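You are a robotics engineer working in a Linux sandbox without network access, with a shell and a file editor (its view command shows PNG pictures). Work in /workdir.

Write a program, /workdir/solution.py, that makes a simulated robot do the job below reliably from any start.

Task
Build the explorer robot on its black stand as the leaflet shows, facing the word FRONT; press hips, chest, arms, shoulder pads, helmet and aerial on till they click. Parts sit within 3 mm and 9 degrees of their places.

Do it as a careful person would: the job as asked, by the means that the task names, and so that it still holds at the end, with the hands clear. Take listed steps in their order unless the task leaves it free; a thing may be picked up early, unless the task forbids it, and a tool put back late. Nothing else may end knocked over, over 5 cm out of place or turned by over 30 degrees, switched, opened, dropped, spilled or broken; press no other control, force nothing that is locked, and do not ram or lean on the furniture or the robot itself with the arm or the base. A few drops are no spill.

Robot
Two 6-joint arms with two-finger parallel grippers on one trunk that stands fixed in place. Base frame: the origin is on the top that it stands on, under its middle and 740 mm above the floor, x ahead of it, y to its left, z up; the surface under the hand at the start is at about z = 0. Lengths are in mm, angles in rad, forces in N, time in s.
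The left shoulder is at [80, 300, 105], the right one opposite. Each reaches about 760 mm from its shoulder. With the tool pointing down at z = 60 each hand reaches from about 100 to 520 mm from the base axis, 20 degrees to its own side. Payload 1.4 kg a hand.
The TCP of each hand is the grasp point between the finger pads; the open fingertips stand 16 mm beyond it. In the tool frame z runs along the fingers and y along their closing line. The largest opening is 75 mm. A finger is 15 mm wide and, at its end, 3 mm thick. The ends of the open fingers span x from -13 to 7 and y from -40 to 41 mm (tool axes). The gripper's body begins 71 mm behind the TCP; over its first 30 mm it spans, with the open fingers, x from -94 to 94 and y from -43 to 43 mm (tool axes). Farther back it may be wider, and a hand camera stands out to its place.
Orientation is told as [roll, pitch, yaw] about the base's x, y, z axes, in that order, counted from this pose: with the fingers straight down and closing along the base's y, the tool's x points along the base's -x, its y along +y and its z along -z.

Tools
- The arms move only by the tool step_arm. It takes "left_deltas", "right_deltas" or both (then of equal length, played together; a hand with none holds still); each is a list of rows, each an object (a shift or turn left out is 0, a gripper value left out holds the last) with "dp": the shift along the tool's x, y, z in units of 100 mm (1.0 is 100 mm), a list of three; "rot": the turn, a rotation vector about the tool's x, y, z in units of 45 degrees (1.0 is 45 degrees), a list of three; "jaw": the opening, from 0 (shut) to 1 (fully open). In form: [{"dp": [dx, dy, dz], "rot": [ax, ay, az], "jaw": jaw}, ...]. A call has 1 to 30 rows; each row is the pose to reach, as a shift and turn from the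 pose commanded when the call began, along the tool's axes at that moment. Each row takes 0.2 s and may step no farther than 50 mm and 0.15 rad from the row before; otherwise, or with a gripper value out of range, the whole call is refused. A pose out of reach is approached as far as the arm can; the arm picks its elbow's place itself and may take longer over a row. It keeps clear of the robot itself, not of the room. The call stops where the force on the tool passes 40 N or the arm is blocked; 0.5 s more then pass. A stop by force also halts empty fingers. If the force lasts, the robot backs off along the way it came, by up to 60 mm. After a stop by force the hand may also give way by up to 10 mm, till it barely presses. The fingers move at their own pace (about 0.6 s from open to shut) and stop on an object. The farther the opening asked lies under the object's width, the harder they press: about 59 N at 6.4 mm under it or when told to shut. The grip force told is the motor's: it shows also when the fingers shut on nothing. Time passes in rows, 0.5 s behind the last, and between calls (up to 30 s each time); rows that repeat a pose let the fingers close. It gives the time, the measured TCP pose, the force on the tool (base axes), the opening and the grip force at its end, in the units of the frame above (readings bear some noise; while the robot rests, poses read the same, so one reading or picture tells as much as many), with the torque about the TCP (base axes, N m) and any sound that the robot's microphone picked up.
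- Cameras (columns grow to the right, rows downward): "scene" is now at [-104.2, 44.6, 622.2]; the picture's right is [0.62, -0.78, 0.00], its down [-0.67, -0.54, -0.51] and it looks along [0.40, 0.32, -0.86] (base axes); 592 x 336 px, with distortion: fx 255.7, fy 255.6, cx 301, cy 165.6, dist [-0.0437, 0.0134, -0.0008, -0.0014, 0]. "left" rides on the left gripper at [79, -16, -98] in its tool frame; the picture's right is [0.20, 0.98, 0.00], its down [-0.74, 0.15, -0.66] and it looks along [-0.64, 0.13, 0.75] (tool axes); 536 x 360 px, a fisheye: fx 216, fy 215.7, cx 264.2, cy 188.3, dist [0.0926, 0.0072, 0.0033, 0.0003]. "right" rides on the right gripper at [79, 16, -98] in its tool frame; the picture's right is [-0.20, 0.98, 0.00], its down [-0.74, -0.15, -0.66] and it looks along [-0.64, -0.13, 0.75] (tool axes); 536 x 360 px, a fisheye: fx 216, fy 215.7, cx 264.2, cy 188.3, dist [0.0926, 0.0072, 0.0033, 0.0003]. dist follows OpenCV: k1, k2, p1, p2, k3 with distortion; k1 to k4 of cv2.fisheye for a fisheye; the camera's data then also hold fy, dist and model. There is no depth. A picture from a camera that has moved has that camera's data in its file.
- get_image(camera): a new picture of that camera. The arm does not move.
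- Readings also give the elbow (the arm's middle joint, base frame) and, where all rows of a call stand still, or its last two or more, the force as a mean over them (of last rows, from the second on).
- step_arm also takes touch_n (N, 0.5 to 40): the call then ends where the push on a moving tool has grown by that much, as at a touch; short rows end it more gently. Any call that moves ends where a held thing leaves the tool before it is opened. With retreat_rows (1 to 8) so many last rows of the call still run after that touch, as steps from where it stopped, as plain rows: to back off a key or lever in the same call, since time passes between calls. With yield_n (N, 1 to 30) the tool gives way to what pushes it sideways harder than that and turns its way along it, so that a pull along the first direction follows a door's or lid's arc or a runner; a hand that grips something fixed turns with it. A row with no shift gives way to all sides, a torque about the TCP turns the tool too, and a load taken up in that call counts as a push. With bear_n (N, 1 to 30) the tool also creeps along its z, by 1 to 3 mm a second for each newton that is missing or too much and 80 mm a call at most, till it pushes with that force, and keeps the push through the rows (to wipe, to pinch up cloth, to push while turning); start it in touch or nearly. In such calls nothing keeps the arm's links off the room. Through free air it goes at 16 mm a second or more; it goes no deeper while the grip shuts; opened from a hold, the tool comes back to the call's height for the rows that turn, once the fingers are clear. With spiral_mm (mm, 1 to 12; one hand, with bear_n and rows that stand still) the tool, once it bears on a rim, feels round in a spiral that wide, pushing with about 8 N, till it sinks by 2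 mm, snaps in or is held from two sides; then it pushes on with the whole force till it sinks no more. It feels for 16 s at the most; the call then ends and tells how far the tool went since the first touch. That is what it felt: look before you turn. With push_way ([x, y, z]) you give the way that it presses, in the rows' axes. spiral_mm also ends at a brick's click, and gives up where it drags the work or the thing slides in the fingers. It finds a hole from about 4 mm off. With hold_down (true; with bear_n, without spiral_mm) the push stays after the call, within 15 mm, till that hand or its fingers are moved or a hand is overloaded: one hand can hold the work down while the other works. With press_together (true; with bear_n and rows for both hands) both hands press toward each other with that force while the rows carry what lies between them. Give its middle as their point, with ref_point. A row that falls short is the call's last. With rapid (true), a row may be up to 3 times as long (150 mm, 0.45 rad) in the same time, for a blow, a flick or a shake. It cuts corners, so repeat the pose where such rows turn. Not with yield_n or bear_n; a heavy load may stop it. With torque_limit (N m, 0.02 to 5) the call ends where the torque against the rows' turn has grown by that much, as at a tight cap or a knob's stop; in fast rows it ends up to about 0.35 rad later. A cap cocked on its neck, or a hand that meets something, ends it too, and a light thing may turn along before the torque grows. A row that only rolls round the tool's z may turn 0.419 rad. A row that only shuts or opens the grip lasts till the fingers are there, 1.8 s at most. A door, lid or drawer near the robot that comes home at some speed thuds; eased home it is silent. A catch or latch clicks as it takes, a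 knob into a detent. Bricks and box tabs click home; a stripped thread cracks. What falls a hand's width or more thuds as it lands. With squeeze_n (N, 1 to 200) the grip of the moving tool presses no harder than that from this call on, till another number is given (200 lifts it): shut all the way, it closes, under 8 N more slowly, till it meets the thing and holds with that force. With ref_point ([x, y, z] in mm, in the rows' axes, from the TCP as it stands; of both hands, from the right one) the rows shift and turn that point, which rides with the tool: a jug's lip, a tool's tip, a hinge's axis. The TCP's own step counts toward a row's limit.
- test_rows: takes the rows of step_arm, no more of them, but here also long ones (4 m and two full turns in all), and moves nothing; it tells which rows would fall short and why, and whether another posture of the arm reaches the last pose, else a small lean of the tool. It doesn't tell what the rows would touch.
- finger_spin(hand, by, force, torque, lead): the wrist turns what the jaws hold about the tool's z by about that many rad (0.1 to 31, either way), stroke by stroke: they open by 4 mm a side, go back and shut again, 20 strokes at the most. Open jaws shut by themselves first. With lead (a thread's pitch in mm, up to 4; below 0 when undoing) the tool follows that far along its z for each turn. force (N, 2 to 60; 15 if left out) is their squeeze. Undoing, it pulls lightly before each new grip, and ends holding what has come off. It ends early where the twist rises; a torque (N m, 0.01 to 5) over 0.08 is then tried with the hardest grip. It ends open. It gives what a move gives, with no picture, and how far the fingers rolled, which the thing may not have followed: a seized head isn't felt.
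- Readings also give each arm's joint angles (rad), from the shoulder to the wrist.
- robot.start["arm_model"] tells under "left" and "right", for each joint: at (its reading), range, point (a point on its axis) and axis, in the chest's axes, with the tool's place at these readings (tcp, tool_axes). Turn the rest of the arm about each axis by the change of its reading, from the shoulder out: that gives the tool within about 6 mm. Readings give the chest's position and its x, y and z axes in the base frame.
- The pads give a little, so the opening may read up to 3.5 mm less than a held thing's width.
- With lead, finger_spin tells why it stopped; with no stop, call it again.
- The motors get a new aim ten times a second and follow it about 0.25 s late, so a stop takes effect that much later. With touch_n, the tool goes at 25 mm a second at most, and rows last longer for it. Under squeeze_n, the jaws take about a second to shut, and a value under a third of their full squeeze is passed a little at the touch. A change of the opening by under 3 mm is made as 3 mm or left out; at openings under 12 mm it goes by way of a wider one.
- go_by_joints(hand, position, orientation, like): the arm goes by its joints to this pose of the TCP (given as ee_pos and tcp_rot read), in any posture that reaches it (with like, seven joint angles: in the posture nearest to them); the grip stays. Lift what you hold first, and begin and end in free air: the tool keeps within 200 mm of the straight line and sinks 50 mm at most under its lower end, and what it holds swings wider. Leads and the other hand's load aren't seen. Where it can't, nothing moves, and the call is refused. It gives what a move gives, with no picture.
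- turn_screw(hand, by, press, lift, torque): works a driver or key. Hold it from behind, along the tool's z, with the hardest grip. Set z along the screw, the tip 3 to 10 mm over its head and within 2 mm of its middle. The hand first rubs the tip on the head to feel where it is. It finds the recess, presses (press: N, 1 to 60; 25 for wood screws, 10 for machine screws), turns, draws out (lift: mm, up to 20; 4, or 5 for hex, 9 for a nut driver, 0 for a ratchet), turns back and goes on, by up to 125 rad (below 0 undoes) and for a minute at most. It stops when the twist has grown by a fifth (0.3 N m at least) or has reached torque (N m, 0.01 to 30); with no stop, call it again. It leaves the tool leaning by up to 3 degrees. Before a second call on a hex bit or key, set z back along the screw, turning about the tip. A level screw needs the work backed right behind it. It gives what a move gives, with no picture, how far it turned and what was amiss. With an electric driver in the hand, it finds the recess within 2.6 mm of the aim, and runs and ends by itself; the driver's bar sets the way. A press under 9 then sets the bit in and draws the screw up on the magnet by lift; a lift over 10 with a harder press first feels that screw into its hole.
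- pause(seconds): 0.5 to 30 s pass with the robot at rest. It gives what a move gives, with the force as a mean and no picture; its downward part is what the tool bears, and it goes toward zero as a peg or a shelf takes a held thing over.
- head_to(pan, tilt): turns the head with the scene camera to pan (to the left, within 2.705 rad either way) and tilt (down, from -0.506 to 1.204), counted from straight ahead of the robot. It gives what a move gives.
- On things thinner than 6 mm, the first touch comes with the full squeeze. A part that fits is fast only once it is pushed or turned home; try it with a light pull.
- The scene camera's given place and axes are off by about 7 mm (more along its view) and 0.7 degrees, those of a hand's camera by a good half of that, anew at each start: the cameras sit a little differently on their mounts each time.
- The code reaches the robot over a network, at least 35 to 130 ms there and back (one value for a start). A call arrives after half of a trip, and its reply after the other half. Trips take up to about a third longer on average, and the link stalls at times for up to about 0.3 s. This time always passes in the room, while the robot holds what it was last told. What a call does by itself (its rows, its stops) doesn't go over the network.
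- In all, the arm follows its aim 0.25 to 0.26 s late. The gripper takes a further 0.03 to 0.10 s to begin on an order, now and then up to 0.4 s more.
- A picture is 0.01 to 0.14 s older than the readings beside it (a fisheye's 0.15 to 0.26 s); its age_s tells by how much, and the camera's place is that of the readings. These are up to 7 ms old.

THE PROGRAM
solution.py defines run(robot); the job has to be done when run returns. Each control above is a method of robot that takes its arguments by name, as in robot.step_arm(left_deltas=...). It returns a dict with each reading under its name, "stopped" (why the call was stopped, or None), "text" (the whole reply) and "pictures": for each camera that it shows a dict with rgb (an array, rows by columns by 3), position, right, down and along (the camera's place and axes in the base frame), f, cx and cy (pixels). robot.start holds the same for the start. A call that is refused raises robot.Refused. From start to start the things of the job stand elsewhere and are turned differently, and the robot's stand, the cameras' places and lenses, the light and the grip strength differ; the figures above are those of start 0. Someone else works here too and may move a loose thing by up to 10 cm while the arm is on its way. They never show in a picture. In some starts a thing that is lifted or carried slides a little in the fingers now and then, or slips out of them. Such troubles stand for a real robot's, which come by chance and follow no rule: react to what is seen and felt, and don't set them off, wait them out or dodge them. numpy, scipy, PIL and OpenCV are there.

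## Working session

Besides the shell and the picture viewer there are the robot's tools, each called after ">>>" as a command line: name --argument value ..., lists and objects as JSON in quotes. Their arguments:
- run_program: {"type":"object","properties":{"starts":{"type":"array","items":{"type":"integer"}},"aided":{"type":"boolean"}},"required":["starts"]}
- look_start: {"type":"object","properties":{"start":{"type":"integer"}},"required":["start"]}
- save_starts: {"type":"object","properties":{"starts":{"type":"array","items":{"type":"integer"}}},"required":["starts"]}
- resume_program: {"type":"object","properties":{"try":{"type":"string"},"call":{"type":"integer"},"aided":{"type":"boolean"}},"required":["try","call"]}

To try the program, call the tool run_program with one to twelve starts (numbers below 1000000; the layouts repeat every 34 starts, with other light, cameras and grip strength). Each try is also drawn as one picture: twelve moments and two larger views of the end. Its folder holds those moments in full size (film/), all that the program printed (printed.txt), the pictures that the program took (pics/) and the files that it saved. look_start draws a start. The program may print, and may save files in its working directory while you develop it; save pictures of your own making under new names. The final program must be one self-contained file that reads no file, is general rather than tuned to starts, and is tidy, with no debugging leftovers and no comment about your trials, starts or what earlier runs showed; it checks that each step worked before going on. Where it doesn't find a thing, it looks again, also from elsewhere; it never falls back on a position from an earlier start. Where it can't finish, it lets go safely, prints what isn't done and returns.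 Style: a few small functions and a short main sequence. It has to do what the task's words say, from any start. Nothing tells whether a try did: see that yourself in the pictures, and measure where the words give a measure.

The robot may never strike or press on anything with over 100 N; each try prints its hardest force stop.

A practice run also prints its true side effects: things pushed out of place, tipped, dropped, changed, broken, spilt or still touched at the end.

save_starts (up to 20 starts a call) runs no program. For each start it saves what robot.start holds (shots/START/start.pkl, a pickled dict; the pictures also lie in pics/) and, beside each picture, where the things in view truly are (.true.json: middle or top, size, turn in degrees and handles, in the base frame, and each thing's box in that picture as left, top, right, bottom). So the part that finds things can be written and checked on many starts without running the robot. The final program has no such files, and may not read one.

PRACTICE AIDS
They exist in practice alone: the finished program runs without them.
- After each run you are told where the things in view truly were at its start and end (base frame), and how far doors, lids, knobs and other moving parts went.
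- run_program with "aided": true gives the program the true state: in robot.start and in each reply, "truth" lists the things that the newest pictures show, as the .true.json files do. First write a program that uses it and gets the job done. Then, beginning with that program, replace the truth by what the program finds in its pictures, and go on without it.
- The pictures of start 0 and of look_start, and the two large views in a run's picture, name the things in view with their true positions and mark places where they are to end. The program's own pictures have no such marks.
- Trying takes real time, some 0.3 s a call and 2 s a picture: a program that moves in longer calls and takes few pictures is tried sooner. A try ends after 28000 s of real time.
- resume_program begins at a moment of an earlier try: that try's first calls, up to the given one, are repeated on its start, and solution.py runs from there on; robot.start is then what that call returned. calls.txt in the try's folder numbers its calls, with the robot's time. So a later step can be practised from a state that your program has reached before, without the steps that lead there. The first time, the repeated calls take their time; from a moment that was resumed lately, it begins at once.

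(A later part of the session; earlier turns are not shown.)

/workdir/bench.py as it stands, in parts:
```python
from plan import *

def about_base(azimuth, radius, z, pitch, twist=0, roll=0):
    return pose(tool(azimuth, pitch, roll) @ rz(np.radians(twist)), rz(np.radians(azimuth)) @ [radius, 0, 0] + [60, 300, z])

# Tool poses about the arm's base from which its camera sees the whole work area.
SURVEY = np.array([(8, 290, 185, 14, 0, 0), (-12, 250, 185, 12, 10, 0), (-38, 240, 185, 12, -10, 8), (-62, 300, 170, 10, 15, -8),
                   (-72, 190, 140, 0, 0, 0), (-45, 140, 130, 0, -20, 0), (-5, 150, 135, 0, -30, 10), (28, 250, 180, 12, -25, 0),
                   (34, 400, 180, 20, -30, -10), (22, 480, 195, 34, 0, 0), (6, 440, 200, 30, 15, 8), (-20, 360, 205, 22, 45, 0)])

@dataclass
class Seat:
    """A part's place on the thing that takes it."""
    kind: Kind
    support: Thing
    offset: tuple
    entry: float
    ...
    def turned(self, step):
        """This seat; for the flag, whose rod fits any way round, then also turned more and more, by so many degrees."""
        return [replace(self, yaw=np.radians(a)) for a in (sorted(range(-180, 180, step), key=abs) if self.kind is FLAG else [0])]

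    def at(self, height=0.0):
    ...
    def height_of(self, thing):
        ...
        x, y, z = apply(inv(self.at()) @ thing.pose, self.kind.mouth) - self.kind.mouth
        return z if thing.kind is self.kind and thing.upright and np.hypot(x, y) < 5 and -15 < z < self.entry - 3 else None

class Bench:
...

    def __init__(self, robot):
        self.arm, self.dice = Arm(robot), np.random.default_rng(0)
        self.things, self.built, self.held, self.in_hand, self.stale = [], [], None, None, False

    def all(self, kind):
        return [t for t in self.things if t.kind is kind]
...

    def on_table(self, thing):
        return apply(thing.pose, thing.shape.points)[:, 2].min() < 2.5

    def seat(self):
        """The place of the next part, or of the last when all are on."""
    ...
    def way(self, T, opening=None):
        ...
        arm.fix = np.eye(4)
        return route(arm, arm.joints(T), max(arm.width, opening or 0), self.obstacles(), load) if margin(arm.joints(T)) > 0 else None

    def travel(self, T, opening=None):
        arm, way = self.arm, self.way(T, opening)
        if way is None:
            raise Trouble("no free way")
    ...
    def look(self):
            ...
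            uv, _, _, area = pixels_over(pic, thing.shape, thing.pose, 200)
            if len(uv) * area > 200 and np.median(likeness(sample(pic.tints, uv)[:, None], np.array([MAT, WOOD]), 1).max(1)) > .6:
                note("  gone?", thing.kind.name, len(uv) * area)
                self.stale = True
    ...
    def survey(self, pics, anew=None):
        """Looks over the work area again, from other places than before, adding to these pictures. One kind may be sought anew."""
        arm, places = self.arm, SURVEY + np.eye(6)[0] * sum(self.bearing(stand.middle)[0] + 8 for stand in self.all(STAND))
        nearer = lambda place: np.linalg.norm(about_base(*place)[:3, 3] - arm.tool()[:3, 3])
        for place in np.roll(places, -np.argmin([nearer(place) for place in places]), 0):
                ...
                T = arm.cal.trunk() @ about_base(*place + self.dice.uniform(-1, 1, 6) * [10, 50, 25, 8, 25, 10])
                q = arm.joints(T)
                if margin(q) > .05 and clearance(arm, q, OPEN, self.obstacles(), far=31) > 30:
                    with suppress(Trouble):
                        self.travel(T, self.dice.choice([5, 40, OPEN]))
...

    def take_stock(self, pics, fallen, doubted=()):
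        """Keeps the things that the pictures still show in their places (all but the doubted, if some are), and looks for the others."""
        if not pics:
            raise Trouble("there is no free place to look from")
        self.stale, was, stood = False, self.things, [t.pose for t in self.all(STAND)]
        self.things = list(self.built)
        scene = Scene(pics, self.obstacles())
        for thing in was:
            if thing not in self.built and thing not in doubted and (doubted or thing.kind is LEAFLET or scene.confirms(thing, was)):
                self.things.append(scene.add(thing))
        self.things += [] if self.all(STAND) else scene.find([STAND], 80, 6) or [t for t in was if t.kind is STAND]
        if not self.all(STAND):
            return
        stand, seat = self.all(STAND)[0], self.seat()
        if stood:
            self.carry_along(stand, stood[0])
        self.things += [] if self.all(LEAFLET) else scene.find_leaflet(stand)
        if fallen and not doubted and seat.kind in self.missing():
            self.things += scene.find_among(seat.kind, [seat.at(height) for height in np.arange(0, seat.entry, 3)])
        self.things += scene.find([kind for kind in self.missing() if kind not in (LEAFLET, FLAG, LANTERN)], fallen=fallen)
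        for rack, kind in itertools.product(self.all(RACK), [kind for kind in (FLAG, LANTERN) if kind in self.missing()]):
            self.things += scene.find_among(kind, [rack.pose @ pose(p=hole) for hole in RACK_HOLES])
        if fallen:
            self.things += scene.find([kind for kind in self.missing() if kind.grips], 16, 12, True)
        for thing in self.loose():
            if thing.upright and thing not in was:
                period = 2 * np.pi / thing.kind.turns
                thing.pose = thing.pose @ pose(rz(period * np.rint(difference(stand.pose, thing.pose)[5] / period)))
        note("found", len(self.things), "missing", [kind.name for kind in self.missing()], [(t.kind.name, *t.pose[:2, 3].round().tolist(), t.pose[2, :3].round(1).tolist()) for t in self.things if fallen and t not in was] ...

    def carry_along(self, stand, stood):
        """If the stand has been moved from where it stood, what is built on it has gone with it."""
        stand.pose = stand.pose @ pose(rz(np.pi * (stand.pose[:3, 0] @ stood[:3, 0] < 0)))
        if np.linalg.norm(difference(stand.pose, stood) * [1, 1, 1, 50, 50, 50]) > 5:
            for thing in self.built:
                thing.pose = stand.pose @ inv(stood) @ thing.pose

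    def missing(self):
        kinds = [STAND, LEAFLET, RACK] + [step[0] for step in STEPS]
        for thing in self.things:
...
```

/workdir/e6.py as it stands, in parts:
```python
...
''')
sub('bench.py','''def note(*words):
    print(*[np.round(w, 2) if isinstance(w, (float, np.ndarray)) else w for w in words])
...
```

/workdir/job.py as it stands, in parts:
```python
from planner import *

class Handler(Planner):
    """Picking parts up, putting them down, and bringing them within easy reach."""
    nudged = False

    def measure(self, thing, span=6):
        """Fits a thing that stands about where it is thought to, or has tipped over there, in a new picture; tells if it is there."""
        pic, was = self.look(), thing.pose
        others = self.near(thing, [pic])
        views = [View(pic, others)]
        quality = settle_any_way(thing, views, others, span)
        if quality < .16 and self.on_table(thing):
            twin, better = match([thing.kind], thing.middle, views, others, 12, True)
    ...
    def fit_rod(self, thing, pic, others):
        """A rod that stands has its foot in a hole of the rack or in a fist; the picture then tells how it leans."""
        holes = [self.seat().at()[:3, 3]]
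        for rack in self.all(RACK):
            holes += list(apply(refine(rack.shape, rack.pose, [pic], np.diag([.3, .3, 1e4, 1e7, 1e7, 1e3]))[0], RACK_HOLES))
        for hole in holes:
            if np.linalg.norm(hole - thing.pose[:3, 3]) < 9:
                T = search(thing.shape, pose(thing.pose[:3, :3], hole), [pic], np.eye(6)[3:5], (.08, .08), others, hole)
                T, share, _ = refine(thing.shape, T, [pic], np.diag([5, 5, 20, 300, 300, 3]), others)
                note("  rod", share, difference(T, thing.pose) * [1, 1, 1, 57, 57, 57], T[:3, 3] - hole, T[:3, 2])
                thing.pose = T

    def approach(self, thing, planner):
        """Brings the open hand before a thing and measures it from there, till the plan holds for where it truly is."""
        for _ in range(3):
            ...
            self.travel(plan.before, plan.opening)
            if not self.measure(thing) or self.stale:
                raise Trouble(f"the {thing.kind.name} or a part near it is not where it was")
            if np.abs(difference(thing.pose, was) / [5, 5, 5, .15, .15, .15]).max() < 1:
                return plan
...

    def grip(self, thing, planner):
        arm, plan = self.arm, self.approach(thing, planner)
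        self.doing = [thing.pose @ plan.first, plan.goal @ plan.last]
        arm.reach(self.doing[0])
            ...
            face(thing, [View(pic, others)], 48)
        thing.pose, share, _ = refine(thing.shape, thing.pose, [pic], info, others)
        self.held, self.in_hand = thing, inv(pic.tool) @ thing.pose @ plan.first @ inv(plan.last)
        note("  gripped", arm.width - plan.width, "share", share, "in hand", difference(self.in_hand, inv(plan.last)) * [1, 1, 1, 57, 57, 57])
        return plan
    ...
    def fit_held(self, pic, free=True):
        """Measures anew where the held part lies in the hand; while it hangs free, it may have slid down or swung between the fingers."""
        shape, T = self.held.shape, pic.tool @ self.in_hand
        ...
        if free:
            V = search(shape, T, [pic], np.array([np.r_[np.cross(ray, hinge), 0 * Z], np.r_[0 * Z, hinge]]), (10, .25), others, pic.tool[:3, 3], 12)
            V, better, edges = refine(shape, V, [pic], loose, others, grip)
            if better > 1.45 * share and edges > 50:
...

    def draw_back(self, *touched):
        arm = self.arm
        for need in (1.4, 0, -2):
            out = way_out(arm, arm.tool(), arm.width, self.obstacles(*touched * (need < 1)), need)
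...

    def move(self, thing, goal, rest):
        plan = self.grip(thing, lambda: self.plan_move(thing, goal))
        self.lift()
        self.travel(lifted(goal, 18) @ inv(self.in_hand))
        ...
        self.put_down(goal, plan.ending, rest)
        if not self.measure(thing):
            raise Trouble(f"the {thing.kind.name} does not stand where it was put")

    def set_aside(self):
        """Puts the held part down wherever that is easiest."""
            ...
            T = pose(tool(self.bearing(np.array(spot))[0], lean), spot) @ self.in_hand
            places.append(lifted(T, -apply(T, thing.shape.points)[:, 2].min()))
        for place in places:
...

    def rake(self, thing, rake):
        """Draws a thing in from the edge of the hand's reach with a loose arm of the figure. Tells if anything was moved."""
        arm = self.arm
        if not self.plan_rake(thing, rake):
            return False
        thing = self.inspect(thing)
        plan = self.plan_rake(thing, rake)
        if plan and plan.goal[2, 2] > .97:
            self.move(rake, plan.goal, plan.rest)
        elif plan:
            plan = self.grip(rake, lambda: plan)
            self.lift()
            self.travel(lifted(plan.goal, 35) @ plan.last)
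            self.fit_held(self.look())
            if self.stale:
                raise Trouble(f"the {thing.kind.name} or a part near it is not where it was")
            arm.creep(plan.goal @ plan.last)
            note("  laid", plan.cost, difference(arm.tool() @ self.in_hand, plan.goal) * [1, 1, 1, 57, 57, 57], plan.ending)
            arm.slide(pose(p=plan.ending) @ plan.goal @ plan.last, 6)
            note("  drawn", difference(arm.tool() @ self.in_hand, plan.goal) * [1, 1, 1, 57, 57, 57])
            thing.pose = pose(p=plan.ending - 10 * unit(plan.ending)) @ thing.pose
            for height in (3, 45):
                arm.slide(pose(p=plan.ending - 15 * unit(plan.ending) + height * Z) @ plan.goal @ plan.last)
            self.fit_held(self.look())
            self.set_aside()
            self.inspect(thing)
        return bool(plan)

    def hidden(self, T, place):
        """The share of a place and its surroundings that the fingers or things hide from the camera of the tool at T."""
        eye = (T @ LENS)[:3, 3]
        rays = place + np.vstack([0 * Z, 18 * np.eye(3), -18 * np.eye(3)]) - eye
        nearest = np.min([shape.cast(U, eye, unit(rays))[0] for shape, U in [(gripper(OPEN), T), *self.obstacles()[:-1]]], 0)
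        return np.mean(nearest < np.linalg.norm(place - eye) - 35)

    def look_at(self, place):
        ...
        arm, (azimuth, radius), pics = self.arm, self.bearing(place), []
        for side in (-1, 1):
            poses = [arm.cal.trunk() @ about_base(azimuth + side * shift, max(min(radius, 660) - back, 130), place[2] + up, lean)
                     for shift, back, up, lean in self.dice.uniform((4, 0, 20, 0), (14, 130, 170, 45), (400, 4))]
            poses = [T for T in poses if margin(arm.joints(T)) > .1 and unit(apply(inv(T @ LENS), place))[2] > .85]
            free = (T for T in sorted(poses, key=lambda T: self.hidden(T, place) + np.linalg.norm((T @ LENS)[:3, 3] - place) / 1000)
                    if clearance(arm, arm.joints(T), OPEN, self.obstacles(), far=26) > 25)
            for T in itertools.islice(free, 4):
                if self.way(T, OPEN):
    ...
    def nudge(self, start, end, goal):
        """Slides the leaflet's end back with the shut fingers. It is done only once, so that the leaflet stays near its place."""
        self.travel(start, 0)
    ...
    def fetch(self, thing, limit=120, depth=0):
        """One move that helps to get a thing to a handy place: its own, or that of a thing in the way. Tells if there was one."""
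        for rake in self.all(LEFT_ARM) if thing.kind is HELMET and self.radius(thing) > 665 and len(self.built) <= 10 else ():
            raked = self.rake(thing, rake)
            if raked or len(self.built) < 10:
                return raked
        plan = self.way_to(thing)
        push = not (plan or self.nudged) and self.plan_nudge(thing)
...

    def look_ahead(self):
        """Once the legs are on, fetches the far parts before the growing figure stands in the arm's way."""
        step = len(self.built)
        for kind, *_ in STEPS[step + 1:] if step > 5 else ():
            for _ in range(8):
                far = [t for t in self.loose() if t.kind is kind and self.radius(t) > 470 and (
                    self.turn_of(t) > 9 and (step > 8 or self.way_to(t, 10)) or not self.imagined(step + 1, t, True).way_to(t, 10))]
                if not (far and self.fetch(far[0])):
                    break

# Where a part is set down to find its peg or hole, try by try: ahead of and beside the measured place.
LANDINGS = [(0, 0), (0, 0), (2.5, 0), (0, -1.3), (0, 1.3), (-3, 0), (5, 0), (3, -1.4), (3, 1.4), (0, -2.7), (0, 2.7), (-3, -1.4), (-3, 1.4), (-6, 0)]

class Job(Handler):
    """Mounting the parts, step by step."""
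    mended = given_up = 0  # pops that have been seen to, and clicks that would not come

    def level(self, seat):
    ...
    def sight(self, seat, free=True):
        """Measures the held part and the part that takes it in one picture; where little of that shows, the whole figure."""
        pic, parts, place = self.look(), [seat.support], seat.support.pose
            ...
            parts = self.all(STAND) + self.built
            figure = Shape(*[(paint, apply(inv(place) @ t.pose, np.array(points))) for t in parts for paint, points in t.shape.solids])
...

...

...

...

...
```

```bash
cd /workdir && cat > tidy4.py <<'E'
from ed import sub
def S(f,*pairs):
    for a,b in zip(pairs[::2],pairs[1::2]): sub(f,a,b)
t=open('bench.py').read()
t='''from plan import *

# ---------------------------------------------------------------- what stands where

def about_base(azimuth, radius, z, lean, twist=0, roll=0):
    """A tool pose, told from the arm's base (angles in degrees)."""
    place = rz(np.radians(azimuth)) @ [radius, 0, 0] + [*BASE[:2], z]
    return pose(tool(azimuth, lean, roll) @ rz(np.radians(twist)), place)

# Tool poses about the arm's base from which its camera sees the whole work area.
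SURVEY = np.array([(8, 290, 185, 14, 0, 0), (-12, 250, 185, 12, 10, 0), (-38, 240, 185, 12, -10, 8),
                   (-62, 300, 170, 10, 15, -8), (-72, 190, 140, 0, 0, 0), (-45, 140, 130, 0, -20, 0),
                   (-5, 150, 135, 0, -30, 10), (28, 250, 180, 12, -25, 0), (34, 400, 180, 20, -30, -10),
                   (22, 480, 195, 34, 0, 0), (6, 440, 200, 30, 15, 8), (-20, 360, 205, 22, 45, 0)])

'''+t[t.index('@dataclass'):]
a,b=t.index('    def take_stock'),t.index('    def carry_along')
t=t[:a]+'''    def take_stock(self, pics, fallen, doubted=()):
        """Keeps the things that the pictures still show in their places, and looks for the others.

        If some are doubted, just these are sought anew. With fallen, a part may also lie or be half mounted."""
        if not pics:
            raise Trouble("there is no free place to look from")
        was, stood = self.things, [stand.pose for stand in self.all(STAND)]
        self.things, self.stale = list(self.built), False
        scene = Scene(pics, self.obstacles())
        for thing in [t for t in was if t not in self.built and t not in doubted]:
            if doubted or thing.kind is LEAFLET or scene.confirms(thing, was):
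                self.things.append(scene.add(thing))
        if not self.all(STAND):
            self.things += scene.find([STAND], 80, 6) or [t for t in was if t.kind is STAND]
        for stand in self.all(STAND):
            if stood:
                self.carry_along(stand, stood[0])
            if not self.all(LEAFLET):
                self.things += scene.find_leaflet(stand)
            self.find_parts(scene, fallen, fallen and not doubted)
            for thing in [t for t in self.loose() if t.upright and t not in was]:
                period = 2 * np.pi / thing.kind.turns
                thing.pose = thing.pose @ pose(rz(period * np.rint(difference(stand.pose, thing.pose)[5] / period)))
        note("found", len(self.things), "missing", [kind.name for kind in self.missing()], [(t.kind.name, *t.pose[:2, 3].round().tolist(), t.pose[2, :3].round(1).tolist()) for t in self.things if fallen and t not in was])

    def find_parts(self, scene, fallen, started):
        """Looks for the missing parts: on the next seat if one may have been started there, on the table, in the rack."""
        seat, rods = self.seat(), (FLAG, LANTERN)
        if started and seat.kind in self.missing():
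            self.things += scene.find_among(seat.kind, [seat.at(height) for height in np.arange(0, seat.entry, 3)])
        self.things += scene.find([kind for kind in self.missing() if kind not in (LEAFLET, *rods)], fallen=fallen)
        for rack, kind in itertools.product(self.all(RACK), [kind for kind in rods if kind in self.missing()]):
            self.things += scene.find_among(kind, [rack.pose @ pose(p=hole) for hole in RACK_HOLES])
        if fallen:
            self.things += scene.find([kind for kind in self.missing() if kind.grips], 16, 12, True)

'''+t[b:]
open('bench.py','w').write(t)
S('bench.py',
'''        """This seat; for the flag, whose rod fits any way round, then also turned more and more, by so many degrees."""
        return [replace(self, yaw=np.radians(a)) for a in (sorted(range(-180, 180, step), key=abs) if self.kind is FLAG else [0])]
''','''        """This seat; for the flag, whose rod fits any way round, also turned more and more, by so many degrees."""
        angles = sorted(range(-180, 180, step), key=abs) if self.kind is FLAG else [0]
        return [replace(self, yaw=np.radians(angle)) for angle in angles]
''',
'''        return z if thing.kind is self.kind and thing.upright and np.hypot(x, y) < 5 and -15 < z < self.entry - 3 else None
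''','''        started = thing.kind is self.kind and thing.upright and np.hypot(x, y) < 5 and -15 < z < self.entry - 3
        return z if started else None
''',
'''        self.things, self.built, self.held, self.in_hand, self.stale = [], [], None, None, False
''','''        self.things, self.built = [], []
        self.held = self.in_hand = None  # the part in the hand, and its pose in the tool's frame
        self.stale = False  # whether a picture has shown that something has been moved
''',
'''    def on_table(self, thing):
        return apply(thing.pose, thing.shape.points)[:, 2].min() < 2.5

''','',
'''        return route(arm, arm.joints(T), max(arm.width, opening or 0), self.obstacles(), load) if margin(arm.joints(T)) > 0 else None
''','''        goal = arm.joints(T)
        return route(arm, goal, max(arm.width, opening or 0), self.obstacles(), load) if margin(goal) > 0 else None
''',
'''    def travel(self, T, opening=None):
''','''    def travel(self, T, opening=None):
        """Brings the tool to a pose by a free way."""
''',
'''            if len(uv) * area > 200 and np.median(likeness(sample(pic.tints, uv)[:, None], np.array([MAT, WOOD]), 1).max(1)) > .6:
''','''            if len(uv) * area > 200 and np.median(bareness(sample(pic.tints, uv))) > .6:
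''',
'''        """Looks over the work area again, from other places than before, adding to these pictures. One kind may be sought anew."""
        arm, places = self.arm, SURVEY + np.eye(6)[0] * sum(self.bearing(stand.middle)[0] + 8 for stand in self.all(STAND))
''','''        """Looks over the work area again, from new places, adding to these pictures. One kind may be sought anew."""
        arm, swing = self.arm, sum(self.bearing(stand.middle)[0] + 8 for stand in self.all(STAND))
        places = SURVEY + np.eye(6)[0] * swing
''',
'np.linalg.norm(difference(stand.pose, stood) * [1, 1, 1, 50, 50, 50]) > 5','apart(stand.pose, stood, 50) > 5',
'[step[0] for step in STEPS]','[step.kind for step in STEPS]')
S('shapes.py','def tint(','''def bareness(tints):
    """How like the bare mat or table the tints are."""
    return np.maximum(likeness(tints, MAT, 1), likeness(tints, WOOD, 1))

def tint(''')
S('scene.py','''        self.pic = pic
        self.explained = np.maximum(likeness(pic.tints, MAT, 1), likeness(pic.tints, WOOD, 1))
''','''        self.pic, self.explained = pic, bareness(pic.tints)
''')
S('shapes.py','''    def cast(self''','''    def bottom(self, T):
        """The height of its lowest point when it stands at T."""
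        return apply(T, self.points)[:, 2].min()

    def cast(self''')
S('parts.py','[-apply(U, self.shape.points)[:, 2].min() for U in poses]','[-self.shape.bottom(U) for U in poses]')
S('plan.py','apply(U, shape.points)[:, 2].min() + floor','shape.bottom(U) + floor')

S('planner.py',
'''from bench import *

''','''from bench import *

# ---------------------------------------------------------------- planning grasps, pinches and new grips

''',
'''Plan = namedtuple("Plan", "cost first last width opening before ending goal rest")
''','''# first and last are the tool's pose in the part's frame as it is taken and as it is let go, before the pose that the
# hand comes from, goal where the part is brought, rest how it then lies, and ending what letting go there needs.
Plan = namedtuple("Plan", "cost first last width opening before ending goal rest")
''',
'''    """Costs are by pose (the start, the end, then any places on the table) and grasp. Gives the cost of the best way
    from start to end, and its pairs of pose and grasp. If there are places, it leads over one to three of them.

    Places come in groups of tilts: a thing that is let go at any of them drops back into the first."""''',
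'''    """The cost of the best way from start to end, and its pairs of pose and grasp.

    Costs are by pose (start, end, then any places on the table) and grasp. If there are places, the way leads over
    one to three of them. They come in groups of tilts: a thing let go at any of these drops back into the first."""''',
'''    """For tool poses: how unsure a pinch is, and the middle and width of the skin that it catches within half its opening.

    It is sure where the fingers touch the part well inside their edges, right opposite each other, and nowhere while open."""''',
'''    """For tool poses: how unsure a pinch is, and the middle and width of the skin within half its opening.

    It is sure where the fingers touch the part well inside their edges, right opposite each other, and not while open."""''',
'''    skew = np.hypot(*[np.subtract(*[(v * side).sum(1) / (side.sum(1) + .01) for side in sides]) for v in (x, z)]) / (np.abs(high - low) + 5)
''','''    touches = np.array([[(v * side).sum(1) / (side.sum(1) + .01) for v in (x, z)] for side in sides])
    skew = np.hypot(*touches[0] - touches[1]) / (np.abs(high - low) + 5)
''',
'''    """Tool poses, turned every way that keeps the hand off the table, whose fingertips reach just past a point of a part's skin."""''',
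'''    """Tool poses, turned every way that keeps the hand off the table, whose tips reach just past a point of a skin."""''',
'''    poses, angles = np.tile(np.eye(4), (count, 1, 1)), dice.uniform((azimuth - slant, -78, -115), (azimuth + slant, steepest, 115), (count, 3))
''','''    angles = dice.uniform((azimuth - slant, -78, -115), (azimuth + slant, steepest, 115), (count, 3))
    poses = np.tile(np.eye(4), (count, 1, 1))
''',
'''    known_pinches = {}
''','''
    def __init__(self, robot):
        super().__init__(robot)
        self.known_pinches = {}
''',
'''        free = lambda h: min(clearance(self.arm, self.arm.joints(seat.at(h) @ G), w, others, far=6) for w in (width, width + 8))
''','''        joints = lambda height: self.arm.joints(seat.at(height) @ G)
        free = lambda height: min(clearance(self.arm, joints(height), w, others, far=6) for w in (width, width + 8))
''',
'''            if gap > (4 if height > 8 else 1.5) and way_out(self.arm, seat.at(height) @ G, width + 8, others, 1.4) is not None:
''','''            roomy = gap > (4 if height > 8 else 1.5)
            if roomy and way_out(self.arm, seat.at(height) @ G, width + 8, others, 1.4) is not None:
''',
'''        return next((h for h in (20, 15) if margin(self.arm.joints(seat.at(seat.entry + h) @ seat.kind.lean @ G)) > .05), 10)
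''','''        hover = lambda height: seat.at(seat.entry + height) @ seat.kind.lean @ G
        return next((height for height in (20, 15) if margin(self.arm.joints(hover(height))) > .05), 10)
''',
'''"""The first move of the best way that brings a thing to the pose end, where finish(G, width) has to agree to the grasp."""''',
'''"""The first move of the best way to bring a thing to the pose end, where finish(G, width) rates the grasp.

        The way is chosen by rough costs; each of its grasps is then checked in full, till a way has passed."""''',
'''                return Plan(total, spins[i] @ plain[k], spins[j] @ plain[k], holds[k].width, *found[way[0]][1:], found[way[1]][1],
                            poses[n], poses[way[2][0] if places else n])
''','''                return Plan(total, spins[i] @ plain[k], spins[j] @ plain[k], holds[k].width, *found[way[0]][1:],
                            found[way[1]][1], poses[n], poses[way[2][0] if places else n])
''',
'''            extra = (found[link][0] - (1 if places else .2)) * (2 if places and n == 1 else 1) if found[link] else np.inf
            costs[link if holds[k].fits else (..., k)] += extra
''','''            extra = found[link][0] - (1 if places else .2) if found[link] else np.inf
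            costs[link if holds[k].fits else (..., k)] += extra * (2 if places and n == 1 else 1)
''',
'''        plans = (self.choose(thing, way.at(way.entry), partial(self.release, thing, way), bound)
                 for bound in ((14, limit) if seat.kind is FLAG else (limit,)) for way in seat.turned(15) if self.nears(thing, way))
''','''        ways = [way for way in seat.turned(15) if self.nears(thing, way)]
        plans = (self.choose(thing, way.at(way.entry), partial(self.release, thing, way), bound)
                 for bound in ((14, limit) if seat.kind is FLAG else (limit,)) for way in ways)
''',
'''        return not seat.yaw or seat.height_of(thing) is None or abs(seat.yaw) + .1 < abs(difference(thing.pose, self.seat().at())[5])
''','''        if not seat.yaw or seat.height_of(thing) is None:
            return True
        return abs(seat.yaw) + .1 < abs(difference(thing.pose, self.seat().at())[5])
''',
'''        tasks = [(thing, seat.at(seat.entry), partial(later.release, thing, seat), limit) for seat in later.seat().turned(45) if places]
        plan = next(filter(None, (self.choose(*task, places) for task in tasks)), None)
        if plan or thing.upright or not places:
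            return plan
        across = [unit(np.cross(Z, T[:3, 3] - BASE)) for T in places]
        return self.choose(*tasks[0], [U for T, axis in zip(places, across) for U in (T, thing.kind.tilted(T, axis), thing.kind.tilted(T, -axis))], 3)
''','''        if not places:
            return None
        tasks = [(thing, seat.at(seat.entry), partial(later.release, thing, seat), limit)
                 for seat in later.seat().turned(45)]
        plan = next(filter(None, (self.choose(*task, places) for task in tasks)), None)
        if plan or thing.upright:
            return plan
        tilted = lambda T, way: thing.kind.tilted(T, way * unit(np.cross(Z, T[:3, 3] - BASE)))
        return self.choose(*tasks[0], [U for T in places for U in (T, tilted(T, 1), tilted(T, -1))], 3)
''',
'''        kind, spots = thing.kind, self.spots(thing)
        rests = [T for T, lean in kind.rests if (lean > .15 if T[2, 2] > .99 else lean > .11 and not thing.upright)][:2 if kind is FLAG else 8]
        return [pose(rz(yaw), spot) @ pose(p=-apply(T, kind.shape.middle) * [1, 1, 0]) @ T for spot in spots for T in rests
                for yaw in np.radians(np.arange(0, 360 / (kind.turns if T[2, 2] > .99 else 1), 20))]
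''','''        kind = thing.kind
        rests = [T for T, lean in kind.rests if (lean > .15 if T[2, 2] > .99 else lean > .11 and not thing.upright)]
        return [pose(rz(yaw), spot) @ pose(p=-apply(T, kind.shape.middle) * [1, 1, 0]) @ T
                for spot in self.spots(thing) for T in rests[:2 if kind is FLAG else 8] for yaw in kind.yaws(T, 20)]
''',
'STEPS[k][0] is thing.kind','STEPS[k].kind is thing.kind',
'''    def turn_of(self, thing):
''','''    def turn_of(self, thing):
        """The next step that needs a part of this kind."""
''',
'''        costs = 3 * np.abs(q[:, 4] - np.pi / 2) + 10 * np.maximum(0, .65 - q[:, 2]) + np.maximum(0, 12 - room) / 5 + np.maximum(0, 6 - room)
''','''        costs = 3 * np.abs(q[:, 4] - np.pi / 2) + 10 * np.maximum(0, .65 - q[:, 2])
        costs = costs + np.maximum(0, 12 - room) / 5 + np.maximum(0, 6 - room)
''',
'''"""Centres pinches on what they catch. Gives their poses, widths and costs; a good one also works if it comes high, low or short."""''',
'''"""Centres pinches on what they catch: poses, widths and costs. A good one also works high, low or short."""''',
'''        worst = np.max([pinch_quality(poses, skin + error, halves)[0] for error in (3 * Z, -3 * Z, rz(np.radians(azimuth)) @ X * 3)], 0)
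''','''        errors = 3 * Z, -3 * Z, rz(np.radians(azimuth)) @ X * 3
        worst = np.max([pinch_quality(poses, skin + error, halves)[0] for error in errors], 0)
''',
'''        return poses, widths, np.where((np.abs(middle) < 2.5) & (finger > 4) & (widths < OPEN - 20) & (quality < 30), costs, np.inf)
''','''        possible = (np.abs(middle) < 2.5) & (finger > 4) & (widths < OPEN - 20) & (quality < 30)
        return poses, widths, np.where(possible, costs, np.inf)
''',
'''            poses, widths, costs, halves = (values[np.argsort(costs)[:count]] for values in (poses, widths, costs, halves))
''','''            best = np.argsort(costs)[:count]
            poses, widths, costs, halves = (values[best] for values in (poses, widths, costs, halves))
''',
'''            tried = self.rate_pinches(thing, np.reshape([moved(T, d, apply(T, FINGERTIP)) for T, d in zip(poses, changes)], (-1, 4, 4)), halves)
''','''            changed = np.reshape([moved(T, d, apply(T, FINGERTIP)) for T, d in zip(poses, changes)], (-1, 4, 4))
            tried = self.rate_pinches(thing, changed, halves)
''')
t=open('planner.py').read()
t=t[:t.index('    def pinch(self')]+'''    def pinch(self, thing, limit):
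        """The best free pinch; the plan's last pose is where the tool draws the thing to."""
        arm, far, others = self.arm, self.radius(thing) > FAR, self.obstacles(thing)
        key = b"".join(t.pose.tobytes() for t in [thing, *self.all(LEAFLET)])
        if key not in self.known_pinches:
            self.known_pinches[key] = self.pinches(thing)
        options = [option for option in self.known_pinches[key] if option[0] < limit]
        options = [(cost + arm.dislike(T[None])[0] / 2, T, opening) for cost, T, opening in options]
        for cost, T, opening in sorted(options, key=itemgetter(0)):
            if is_free(arm, T, opening, self.obstacles(), 2):
                back = unit((T[:3, 0] * T[2, 2] ** 4 - T[:3, 2] + (BASE - thing.middle) / 600 * far) * [1, 1, 0])
                way = between(T, pose(p=(140 if far else 85) * back) @ T, 14.1)
                way = list(itertools.takewhile(lambda U: is_free(arm, lifted(U, 5), opening, others, 4, floor=2), way))
                before = way_out(arm, T, opening, self.obstacles(), 2)
                if before is not None and len(way) > 4:
                    return Pinch(cost, inv(thing.pose) @ T, inv(thing.pose) @ way[-2], opening, before)

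    def stroke(self, thing, rake, T, back, G, width):
        """How far a rake that is held thus and laid behind a thing at T can draw it back: cost and shift."""
        arm, hand, others = self.arm, T @ G, self.obstacles(rake, thing)
        held, drawn = (rake.shape, inv(G)), (thing.shape, inv(hand) @ pose(p=-8 * back) @ thing.pose)
        if all(is_free(arm, lifted(hand, height), width, self.obstacles(rake), 4, held) for height in (0, 20, 35)):
            free = lambda shift: all(is_free(arm, pose(p=shift) @ hand, width, others, 4, load, floor)
                                     for load, floor in ((held, 0), (drawn, 9)))
            shifts = list(itertools.takewhile(free, np.outer(range(20, 221, 20), back)))
            if len(shifts) > 6:
                return (11 - len(shifts)) / 2, shifts[-2]

    def plan_rake(self, thing, rake):
        """A grasp with which the figure's left arm, tilted outward, hooks behind a far thing; or a move towards one."""
        azimuth, hook = self.bearing(thing.middle)[0], LEFT_FIST + 8 * Y
        plain, tasks = np.array([g.G for g in grasps(rake.kind)]), []
        for slant, roll, tilt, side in itertools.product((0, -12, 12), range(-24, 25, 12), (45, 55, 65, 75), (0, 1)):
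            R = Rot.from_euler("ZXY", (azimuth + slant, roll, -tilt), degrees=True).as_matrix() @ rz(side * np.pi)
            back = rz(np.radians(azimuth + slant)) @ -X
            T = pose(R, thing.middle - 40 * back - R @ hook)
            T = lifted(T, 6 - rake.shape.bottom(T))
            if apply(T, hook)[2] < 28:
                tasks.append((comfort(self.arm, T @ plain).min(), T, partial(self.stroke, thing, rake, T, back)))
        for places in ((), self.places(rake)):
            plans = [self.choose(rake, T, stroke, 2 * cost + 25 if places else cost + 15, places)
                     for cost, T, stroke in sorted(tasks, key=itemgetter(0))[:12] if cost < np.inf]
            if any(plans):
                return min(filter(None, plans), key=lambda plan: plan.cost)

    def blocker(self, thing):
        """The nearest loose part that keeps the hand from a thing."""
        arm, plan = self.arm, self.imagined(len(self.built), thing, True).way_to(thing, 25)
        poses = [thing.pose @ plan.first, thing.pose @ plan.last, plan.before] if plan else []
        gap = lambda other, T: clearance(arm, arm.joints(T), plan.opening, [(other.shape, other.pose)], floor=20)
        blockers = [other for other in self.loose() if other is not thing and any(gap(other, T) < 6 for T in poses)]
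        return min(blockers, key=self.radius, default=None)

    def plan_nudge(self, thing):
        """If only the leaflet keeps the hand from a thing: a push that slides its near end back by 4 cm."""
        alone = self.imagined(len(self.built), thing, True)
        for leaflet in self.all(LEAFLET):
            if leaflet.shape.gap(leaflet.pose, thing.middle) > 150 or alone.way_to(thing):
                return None
            side = np.sign(apply(inv(leaflet.pose), thing.middle)[0])
            goal = spun(leaflet.pose, side * .14, apply(leaflet.pose, -side * 90 * X))
            alone.things[alone.things.index(leaflet)] = Thing(LEAFLET, goal)
            return alone.way_to(thing) and self.plan_push(leaflet, side, goal)

    def plan_push(self, leaflet, side, goal):
        """The tool poses from and to which the shut fingers push one end of the leaflet, and where that then stands."""
        arm, others = self.arm, self.obstacles(leaflet)
        for x, z, slant, lean in itertools.product((190, 160, 130), (25, 50, 80), (-15, -30, 0), (40, 25, 10)):
            spot = np.array([side * x, .53 * z - 96, z])
            R = tool(self.bearing(apply(goal, spot))[0] + slant, lean)
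            before = lambda board, gap: pose(R, apply(board, spot - gap * Y) - R @ FINGERTIP)
            if all(is_free(arm, before(board, 20), 1, others + [(leaflet.shape, board)], 6, room=.1)
                   for board in (leaflet.pose, goal)):
                return before(leaflet.pose, 20), before(goal, 0), goal
'''
open('planner.py','w').write(t)
S('planner.py','self.radius(thing) > 450 or','self.radius(thing) > FAR or','HOUSING = ','FAR = 450  # beyond this distance from the base, a part may have to be drawn nearer\nHOUSING = ',
'''        others, T = self.obstacles(thing), at @ G
        q = self.arm.joints(T)
''','''        others, T = self.obstacles(thing), at @ G
''',
'''if margin(q) > .04 and clearance(self.arm, q, opening, others, floor=need + 1.5, far=need + .1) > need:''','''if is_free(self.arm, T, opening, others, need, floor=need + 1.5, room=.04):''')
S('plan.py','def ways_between','''def is_free(arm, T, width, obstacles, need, held=None, floor=0.0, room=.05):
    """Whether the tool can be at T with this much clearance, and the joints with so much room before their stops."""
    q = arm.joints(T)
    return margin(q) > room and clearance(arm, q, width, obstacles, held, need + .1, floor) > need

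def ways_between''',
'''        path = [arm.joints(U) for U in between(T, end, 14)]
        if all(margin(q) > .04 and clearance(arm, q, width, obstacles, far=need + .1, floor=2) > need for q in path):
''','''        if all(is_free(arm, U, width, obstacles, need, floor=2, room=.04) for U in between(T, end, 14)):
''')
S('bench.py','''                q = arm.joints(T)
                if margin(q) > .05 and clearance(arm, q, OPEN, self.obstacles(), far=31) > 30:
''','''                if is_free(arm, T, OPEN, self.obstacles(), 30):
''')
E
python3 tidy4.py && python3 build.py /tmp/built4.py; cat /tmp/rp68.txt; awk 'length>120 && !/note\(/ {print FILENAME":"FNR": "$0}' bench.py planner.py plan.py
```

```text
2499 lines
66 68 DIVERGED ('call 511: step_arm vs step_arm, 140 vs 140', np.float64(0.00013726871415883912)) of 635 ['complete', 'build', 'mount', 'thread', 'engage', 'steer', 'follow', 'send', 'call']
bench.py:161:         """Looks for the missing parts: on the next seat if one may have been started there, on the table, in the rack."""
planner.py:36:     It is sure where the fingers touch the part well inside their edges, right opposite each other, and not while open."""
```

```bash
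cd /workdir && cat > tidy5.py <<'E'
from ed import sub
def S(f,*pairs):
    for a,b in zip(pairs[::2],pairs[1::2]): sub(f,a,b)
S('bench.py','"""Looks for the missing parts: on the next seat if one may have been started there, on the table, in the rack."""','"""Looks for the missing parts: on the next seat if one may be started there, on the table, in the rack."""')
S('planner.py','It is sure where the fingers touch the part well inside their edges, right opposite each other, and not while open.','It is sure where the fingers touch well inside their edges, right opposite each other, and not while open.')
S('job.py',
'''from planner import *

''','''from planner import *

# ---------------------------------------------------------------- handling parts

''',
'''    nudged = False
''','''
    def __init__(self, robot):
        super().__init__(robot)
        self.doing = []  # the tool poses of the grasp that is under way
        self.nudged = False

    def require_fresh(self, thing):
        if self.stale:
            raise Trouble(f"the {thing.kind.name} or a part near it is not where it was")
''',
'''"""Fits a thing that stands about where it is thought to, or has tipped over there, in a new picture; tells if it is there."""''',
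'''"""Tells if a new picture shows a thing about where it is thought to be, maybe tipped over; fits its pose."""''',
'self.on_table(thing)','thing.shape.bottom(thing.pose) < 2.5',
'''"""A rod that stands has its foot in a hole of the rack or in a fist; the picture then tells how it leans."""''','''"""A rod that stands has its foot in a hole of the rack or in a fist; the picture then tells how it leans."""''',
'''            holes += list(apply(refine(rack.shape, rack.pose, [pic], np.diag([.3, .3, 1e4, 1e7, 1e7, 1e3]))[0], RACK_HOLES))
''','''            T = refine(rack.shape, rack.pose, [pic], np.diag([.3, .3, 1e4, 1e7, 1e7, 1e3]))[0]
            holes += list(apply(T, RACK_HOLES))
''',
'''                T = search(thing.shape, pose(thing.pose[:3, :3], hole), [pic], np.eye(6)[3:5], (.08, .08), others, hole)
                T, share, _ = refine(thing.shape, T, [pic], np.diag([5, 5, 20, 300, 300, 3]), others)
                note("  rod", share, difference(T, thing.pose) * [1, 1, 1, 57, 57, 57], T[:3, 3] - hole, T[:3, 2])
                thing.pose = T
''','''                T = search(thing.shape, pose(thing.pose[:3, :3], hole), [pic], np.eye(6)[3:5], (.08, .08), others, hole)
                thing.pose = refine(thing.shape, T, [pic], np.diag([5, 5, 20, 300, 300, 3]), others)[0]
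''',
'''"""Brings the open hand before a thing and measures it from there, till the plan holds for where it truly is."""''','''"""Brings the open hand before a thing and measures it, till the plan holds for where it truly is."""''',
'''            if not self.measure(thing) or self.stale:
                raise Trouble(f"the {thing.kind.name} or a part near it is not where it was")
''','''            if not self.measure(thing):
                raise Trouble(f"the {thing.kind.name} is not where it was")
            self.require_fresh(thing)
''',
'''    def grip(self, thing, planner):
''','''    def grip(self, thing, planner):
        """Grips a thing as the planner says, checks the grip's width, and measures how it lies in the hand."""
''',
'''        thing.pose, share, _ = refine(thing.shape, thing.pose, [pic], info, others)
''','''        thing.pose = refine(thing.shape, thing.pose, [pic], info, others)[0]
''','"share", share, "in hand"','"in hand"',
'''"""Measures anew where the held part lies in the hand; while it hangs free, it may have slid down or swung between the fingers."""''',
'''"""Measures anew where the held part lies in the hand; while it hangs free, it may have slid or swung."""''',
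'''            V = search(shape, T, [pic], np.array([np.r_[np.cross(ray, hinge), 0 * Z], np.r_[0 * Z, hinge]]), (10, .25), others, pic.tool[:3, 3], 12)
''','''            slips = np.array([np.r_[np.cross(ray, hinge), 0 * Z], np.r_[0 * Z, hinge]])
            V = search(shape, T, [pic], slips, (10, .25), others, pic.tool[:3, 3], 12)
''',
'''    def draw_back(self, *touched):
''','''    def draw_back(self, *touched):
        """Takes the open hand away, straight if it can; at need it may brush the things that it has touched."""
''',
'''    def move(self, thing, goal, rest):
''','''    def move(self, thing, goal, rest):
        """Sets a thing down at goal, and checks that it comes to rest as foreseen."""
''',
'lifted(T, -apply(T, thing.shape.points)[:, 2].min())','lifted(T, -thing.shape.bottom(T))',
'''        self.look()
        if self.stale:
            raise Trouble(f"the {thing.kind.name} or a part near it is not where it was")
''','''        self.look()
        self.require_fresh(thing)
''',
'''        """The share of a place and its surroundings that the fingers or things hide from the camera of the tool at T."""
''','''        """The share of a place's surroundings that the fingers or things hide from the camera of the tool at T."""
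''',
'''        nearest = np.min([shape.cast(U, eye, unit(rays))[0] for shape, U in [(gripper(OPEN), T), *self.obstacles()[:-1]]], 0)
''','''        shapes = [(gripper(OPEN), T)] + [(shape, U) for shape, U in self.obstacles() if shape is not BODY]
        nearest = np.min([shape.cast(U, eye, unit(rays))[0] for shape, U in shapes], 0)
''',
'''        for side in (-1, 1):
            poses = [arm.cal.trunk() @ about_base(azimuth + side * shift, max(min(radius, 660) - back, 130), place[2] + up, lean)
                     for shift, back, up, lean in self.dice.uniform((4, 0, 20, 0), (14, 130, 170, 45), (400, 4))]
''','''        poorness = lambda T: self.hidden(T, place) + np.linalg.norm((T @ LENS)[:3, 3] - place) / 1000
        for side in (-1, 1):
            poses = [about_base(azimuth + side * shift, max(min(radius, 660) - back, 130), place[2] + up, lean)
                     for shift, back, up, lean in self.dice.uniform((4, 0, 20, 0), (14, 130, 170, 45), (400, 4))]
            poses = arm.cal.trunk() @ poses
''',
'''            free = (T for T in sorted(poses, key=lambda T: self.hidden(T, place) + np.linalg.norm((T @ LENS)[:3, 3] - place) / 1000)
                    if clearance(arm, arm.joints(T), OPEN, self.obstacles(), far=26) > 25)
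''','''            free = (T for T in sorted(poses, key=poorness) if is_free(arm, T, OPEN, self.obstacles(), 25))
''',
'''"""Slides the leaflet's end back with the shut fingers. It is done only once, so that the leaflet stays near its place."""''',
'''"""Slides the leaflet's end back with the shut fingers; only once, so that it stays near its place."""''',
'''        """One move that helps to get a thing to a handy place: its own, or that of a thing in the way. Tells if there was one."""
        for rake in self.all(LEFT_ARM) if thing.kind is HELMET and self.radius(thing) > 665 and len(self.built) <= 10 else ():
            raked = self.rake(thing, rake)
            if raked or len(self.built) < 10:
                return raked
''','''        """Makes one move, of the thing or of one in its way, towards getting it to a handy place. Tells if it did."""
        rakes = [t for t in self.loose() if t.kind is LEFT_ARM]
        if rakes and thing.kind is HELMET and self.radius(thing) > PINCH_REACH:
            raked = self.rake(thing, rakes[0])
            if raked or self.seat().kind is not LEFT_ARM:
                return raked
''',
'''    def look_ahead(self):
        """Once the legs are on, fetches the far parts before the growing figure stands in the arm's way."""
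        step = len(self.built)
        for kind, *_ in STEPS[step + 1:] if step > 5 else ():
            for _ in range(8):
                far = [t for t in self.loose() if t.kind is kind and self.radius(t) > 470 and (
                    self.turn_of(t) > 9 and (step > 8 or self.way_to(t, 10)) or not self.imagined(step + 1, t, True).way_to(t, 10))]
                if not (far and self.fetch(far[0])):
                    break
''','''    def urgent(self, thing):
        """Whether a far part had better be fetched now: the arms, or the next part, would stand in the way to it."""
        step, arms = len(self.built), first_step(RIGHT_ARM)
        if self.radius(thing) <= FAR + 20:
            return False
        if self.turn_of(thing) > arms and (step >= arms or self.way_to(thing, 10)):
            return True
        return not self.imagined(step + 1, thing, True).way_to(thing, 10)

    def look_ahead(self):
        """Fetches the far parts of later steps before the growing figure stands in the arm's way."""
        for step in STEPS[len(self.built) + 1:]:
            for _ in range(8):
                far = [t for t in self.loose() if t.kind is step.kind and self.urgent(t)]
                if not (far and self.fetch(far[0])):
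                    break
''',
'''        self.look_ahead()
''','''        if len(self.built) >= first_step(HIPS):
            self.look_ahead()
''',
'''# Where a part is set down''','''# ---------------------------------------------------------------- the job

# Where a part is set down''',
'''(3, -1.4), (3, 1.4), (0, -2.7), (0, 2.7), (-3, -1.4), (-3, 1.4), (-6, 0)]''','''(3, -1.4), (3, 1.4),
            (0, -2.7), (0, 2.7), (-3, -1.4), (-3, 1.4), (-6, 0)]''',
'''    mended = given_up = 0  # pops that have been seen to, and clicks that would not come
''','''
    def __init__(self, robot):
        super().__init__(robot)
        self.mended = self.given_up = 0  # pops that have been seen to, and clicks that would not come
''',
'''"""Measures the held part and the part that takes it in one picture; where little of that shows, the whole figure."""''',
'''"""Measures the held part and its support in one picture; if little of that shows, the whole figure."""''',
'''            figure = Shape(*[(paint, apply(inv(place) @ t.pose, np.array(points))) for t in parts for paint, points in t.shape.solids])
''','''            figure = Shape(*[(paint, apply(inv(place) @ part.pose, np.array(points)))
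                             for part in parts for paint, points in part.shape.solids])
''',
'''"""Sets the held part down just short of its place and slides it outward till it drops in. Tells if it did."""''','''"""Sets the held part down just short of its place and slides it outward till it drops in. Tells if it did."""''',
'''        arm.steer(point, landing + np.vstack([np.linspace(3 * Z, -5 * Z, 5), np.linspace(0 * out, 7.5 * out, 13) - 6.5 * Z]))
        first = self.level(seat) - [0, 0, entry]
        arm.steer(point, np.outer(np.sin(np.arange(1, 9) * np.pi / 3), 2 * side) - np.linspace(3 * Z, min(9, entry + 1 - sunk()) * Z, 8))
        note("  engaged", first, self''','''        down, along = np.linspace(3 * Z, -5 * Z, 5), np.linspace(0 * out, 7.5 * out, 13) - 6.5 * Z
        arm.steer(point, landing + np.vstack([down, along]))
        note("  slid", self.level(seat) - [0, 0, entry])
        wiggle = np.outer(np.sin(np.arange(1, 9) * np.pi / 3), 2 * side)
        arm.steer(point, wiggle - np.linspace(3 * Z, min(9, entry + 1 - sunk()) * Z, 8))
        note("  engaged", self''',
'sum(step[-1] for step in STEPS[:steps])','sum(step.click for step in STEPS[:steps])',
'''"""Presses down on a point of the tool, harder and harder, till the joints of so many steps have clicked or one pops.''',
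'''"""Presses down on a point of the tool, ever harder, till the joints of so many steps have clicked or one pops.''',
'''        base, way = arm.aim.copy(), .1 * arm.outward() - .4 * np.sign(aside) * (abs(aside) > 20) * stand[:3, 0] - Z
''','''        base, way = arm.aim.copy(), .1 * arm.outward() - .4 * np.sign(aside) * (abs(aside) > 20) * stand[:3, 0] - Z
''',
'if step[-1]]','if step.click]',
'''        try:
            plan = self.grip(thing, lambda: self.choose(thing, thing.pose, lambda G, width: np.hypot(*G[:2, 3]) < 13 and (0, 0), 50))
''','''        central = lambda G, width: np.hypot(*G[:2, 3]) < 13 and (0, 0)
        try:
            plan = self.grip(thing, lambda: self.choose(thing, thing.pose, central, 50))
''',
'''"""Sees to the clicks that are still due: after a pop it reseats the trunk, else it presses the last part again."""''',
'''"""Sees to the clicks that are due: after a pop it reseats the trunk, else it presses the last part again."""''',
'''    def mount(self, thing, seat):
''','''    def mount(self, thing, seat):
        """Grips a part, starts it on its seat, lowers it, presses it home and checks it. Arms are pressed later."""
''',
'''            seat, plan = next(((way, plan._replace(ending=release[1])) for way, release in ways if release), (seat, plan))
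''','''            seat, plan = next(((way, plan._replace(ending=free[1])) for way, free in ways if free), (seat, plan))
''',
'''"""Frees the hand and looks at everything again, the place of the next part too; in doubt, that part is sought anew."""''',
'''"""Frees the hand and looks at everything again, the next seat too; in doubt, the next part is sought anew."""''',
'''        room = lambda T: clearance(self.arm, self.arm.joints(T), OPEN, self.obstacles(), far=70)
        for T in sorted((self.arm.cal.trunk() @ about_base(*place) for place in SURVEY), key=room, reverse=True)[:4]:
''','''        room = lambda T: clearance(self.arm, self.arm.joints(T), OPEN, self.obstacles(), far=70)
        for T in sorted((self.arm.cal.trunk() @ about_base(*place) for place in SURVEY), key=room, reverse=True)[:4]:
''',
'[step[0].name for step','[step.kind.name for step')
t=open('job.py').read()
a,b=t.index('    def rake(self'),t.index('    def hidden')
t=t[:a]+'''    def rake(self, thing, rake):
        """Draws a thing in from beyond the fingers' reach with a loose arm of the figure, or first sets that down so
        that it can be gripped for this. Tells if anything was moved."""
        if not self.plan_rake(thing, rake):
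            return False
        thing = self.inspect(thing)
        plan = self.plan_rake(thing, rake)
        if plan and plan.goal[2, 2] > .97:
            self.move(rake, plan.goal, plan.rest)
        elif plan:
            self.draw_in(thing, self.grip(rake, lambda: plan))
            self.set_aside()
            self.inspect(thing)
        return bool(plan)

    def draw_in(self, thing, plan):
        """Lays the held rake behind a thing, draws it back, and lifts it off."""
        arm, hand, stroke = self.arm, plan.goal @ plan.last, plan.ending
        self.lift()
        self.travel(lifted(hand, 35))
        self.fit_held(self.look())
        self.require_fresh(thing)
        arm.creep(hand)
        arm.slide(pose(p=stroke) @ hand, 6)
        thing.pose = pose(p=stroke - 10 * unit(stroke)) @ thing.pose
        for height in (3, 45):
            arm.slide(pose(p=stroke - 15 * unit(stroke) + height * Z) @ hand)
        self.fit_held(self.look())

'''+t[b:]
a,b=t.index('    def poke(self'),t.index('    def reseat')
t=t[:a]+'''    def poke(self, thing):
        """Presses a pad home with the fingertips, or an arm with one on either side of its peg."""
        arm, gap, top = self.arm, 0 if thing.kind is PAD else 10, thing.pose @ pose(p=thing.shape.high * Z)
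        poses = np.array([top @ pose(tool(heading, lean)) @ pose(p=-CORNER)
                          for heading in (0, 90, 180, 270) for lean in range(12, 49, 4)])
        costs = comfort(arm, poses) + comfort(arm, lifted(poses, 25)) + 8 * np.abs(poses[:, :3, 1] @ top[:3, 0])
        costs += [0 if is_free(arm, lifted(T, 15), gap + 6, self.obstacles(), 1, room=0) else np.inf for T in poses]
        if costs.min() == np.inf:
            raise Trouble(f"there is no way to press the {thing.kind.name}")
        T, short = poses[costs.argmin()], lambda: top[:3, 3] - apply(arm.tool(), CORNER)
        self.travel(lifted(T, 27), gap + 6)
        self.look()
        arm.slide(lifted(T, 5), 5)
        arm.steer(CORNER, np.linspace(0, short() + 4 * Z, 4)[1:])
        arm.jaw(gap)
        arm.steer(CORNER, np.linspace(0, short() - Z, 4)[1:])
        note("  poke", costs.min(), T[2, 2], apply(inv(top) @ arm.tool(), CORNER))
        if np.linalg.norm(short()) > 5:
            raise Trouble(f"the fingertips miss the {thing.kind.name}")
        self.press(CORNER, len(self.built))
        arm.slide(lifted(T, 27))

'''+t[b:]
open('job.py','w').write(t)
S('planner.py','HOUSING = ','PINCH_REACH = 665  # beyond this, the fingers cannot get round a part as wide as the helmet\nHOUSING = ',
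'''        return next(k for k in range(len(self.built), len(STEPS)) if STEPS[k].kind is thing.kind)
''','''        return first_step(thing.kind, len(self.built))
''')
open('parts.py','a').write('''
def first_step(kind, start=0):
    return [step.kind for step in STEPS].index(kind, start)
''')
E
python3 tidy5.py && python3 build.py /tmp/built5.py; awk 'length>120 {print FILENAME":"FNR": "$0}' /tmp/built5.py; export OMP_NUM_THREADS=1 OPENBLAS_NUM_THREADS=1 TOL=0.005; (python3 replay.py /tmp/built5.py 66 47 > /tmp/rp47.txt 2>&1 & python3 replay.py /tmp/built5.py 66 145 > /tmp/rp145.txt 2>&1 ; wait); cat /tmp/rp47.txt /tmp/rp145.txt
```

```text
2543 lines
step 2: the boot is not where it was
66 47 DIVERGED ('call 92: step_arm vs step_arm, 49 vs 56', False) of 733 ['complete', 'build', 'mount', 'let_go', 'draw_back', 'slide', 'follow', 'send', 'call']
step 7: the helmet does not stand where it was put
step 11: the left arm does not stand where it was put
66 145 DIVERGED ('call 603: step_arm vs step_arm, 56 vs 49', False) of 667 ['complete', 'build', 'mount', 'let_go', 'draw_back', 'slide', 'follow', 'send', 'call']
```

```bash
cd /workdir && python3 - <<'E'
from ed import sub
sub('replay.py',"a,b=flat(kw),flat(args); s.n+=1","a,b=flat(kw),flat(args); s.n+=1\n            if abs(len(a)-len(b))==7: a,b=a[-7:],b[-7:]; print('rows differ',s.n)")
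E
export OMP_NUM_THREADS=1 OPENBLAS_NUM_THREADS=1 TOL=0.005; (python3 replay.py /tmp/built5.py 66 47 > /tmp/rp47.txt 2>&1 & python3 replay.py /tmp/built5.py 66 145 > /tmp/rp145.txt 2>&1 ; wait); cat /tmp/rp47.txt /tmp/rp145.txt
```

```text
step 2: the boot is not where it was
rows differ 92
rows differ 165
rows differ 236
66 47 DIVERGED ('call 245: step_arm vs step_arm, 133 vs 133', np.float64(0.0252255647553028)) of 733 ['complete', 'build', 'look_ahead', 'fetch', 'drag', 'travel', 'follow', 'send', 'call']
step 7: the helmet does not stand where it was put
step 11: the left arm does not stand where it was put
rows differ 603
the explorer robot is built
66 145 same 667 of 667 cpu 253
```

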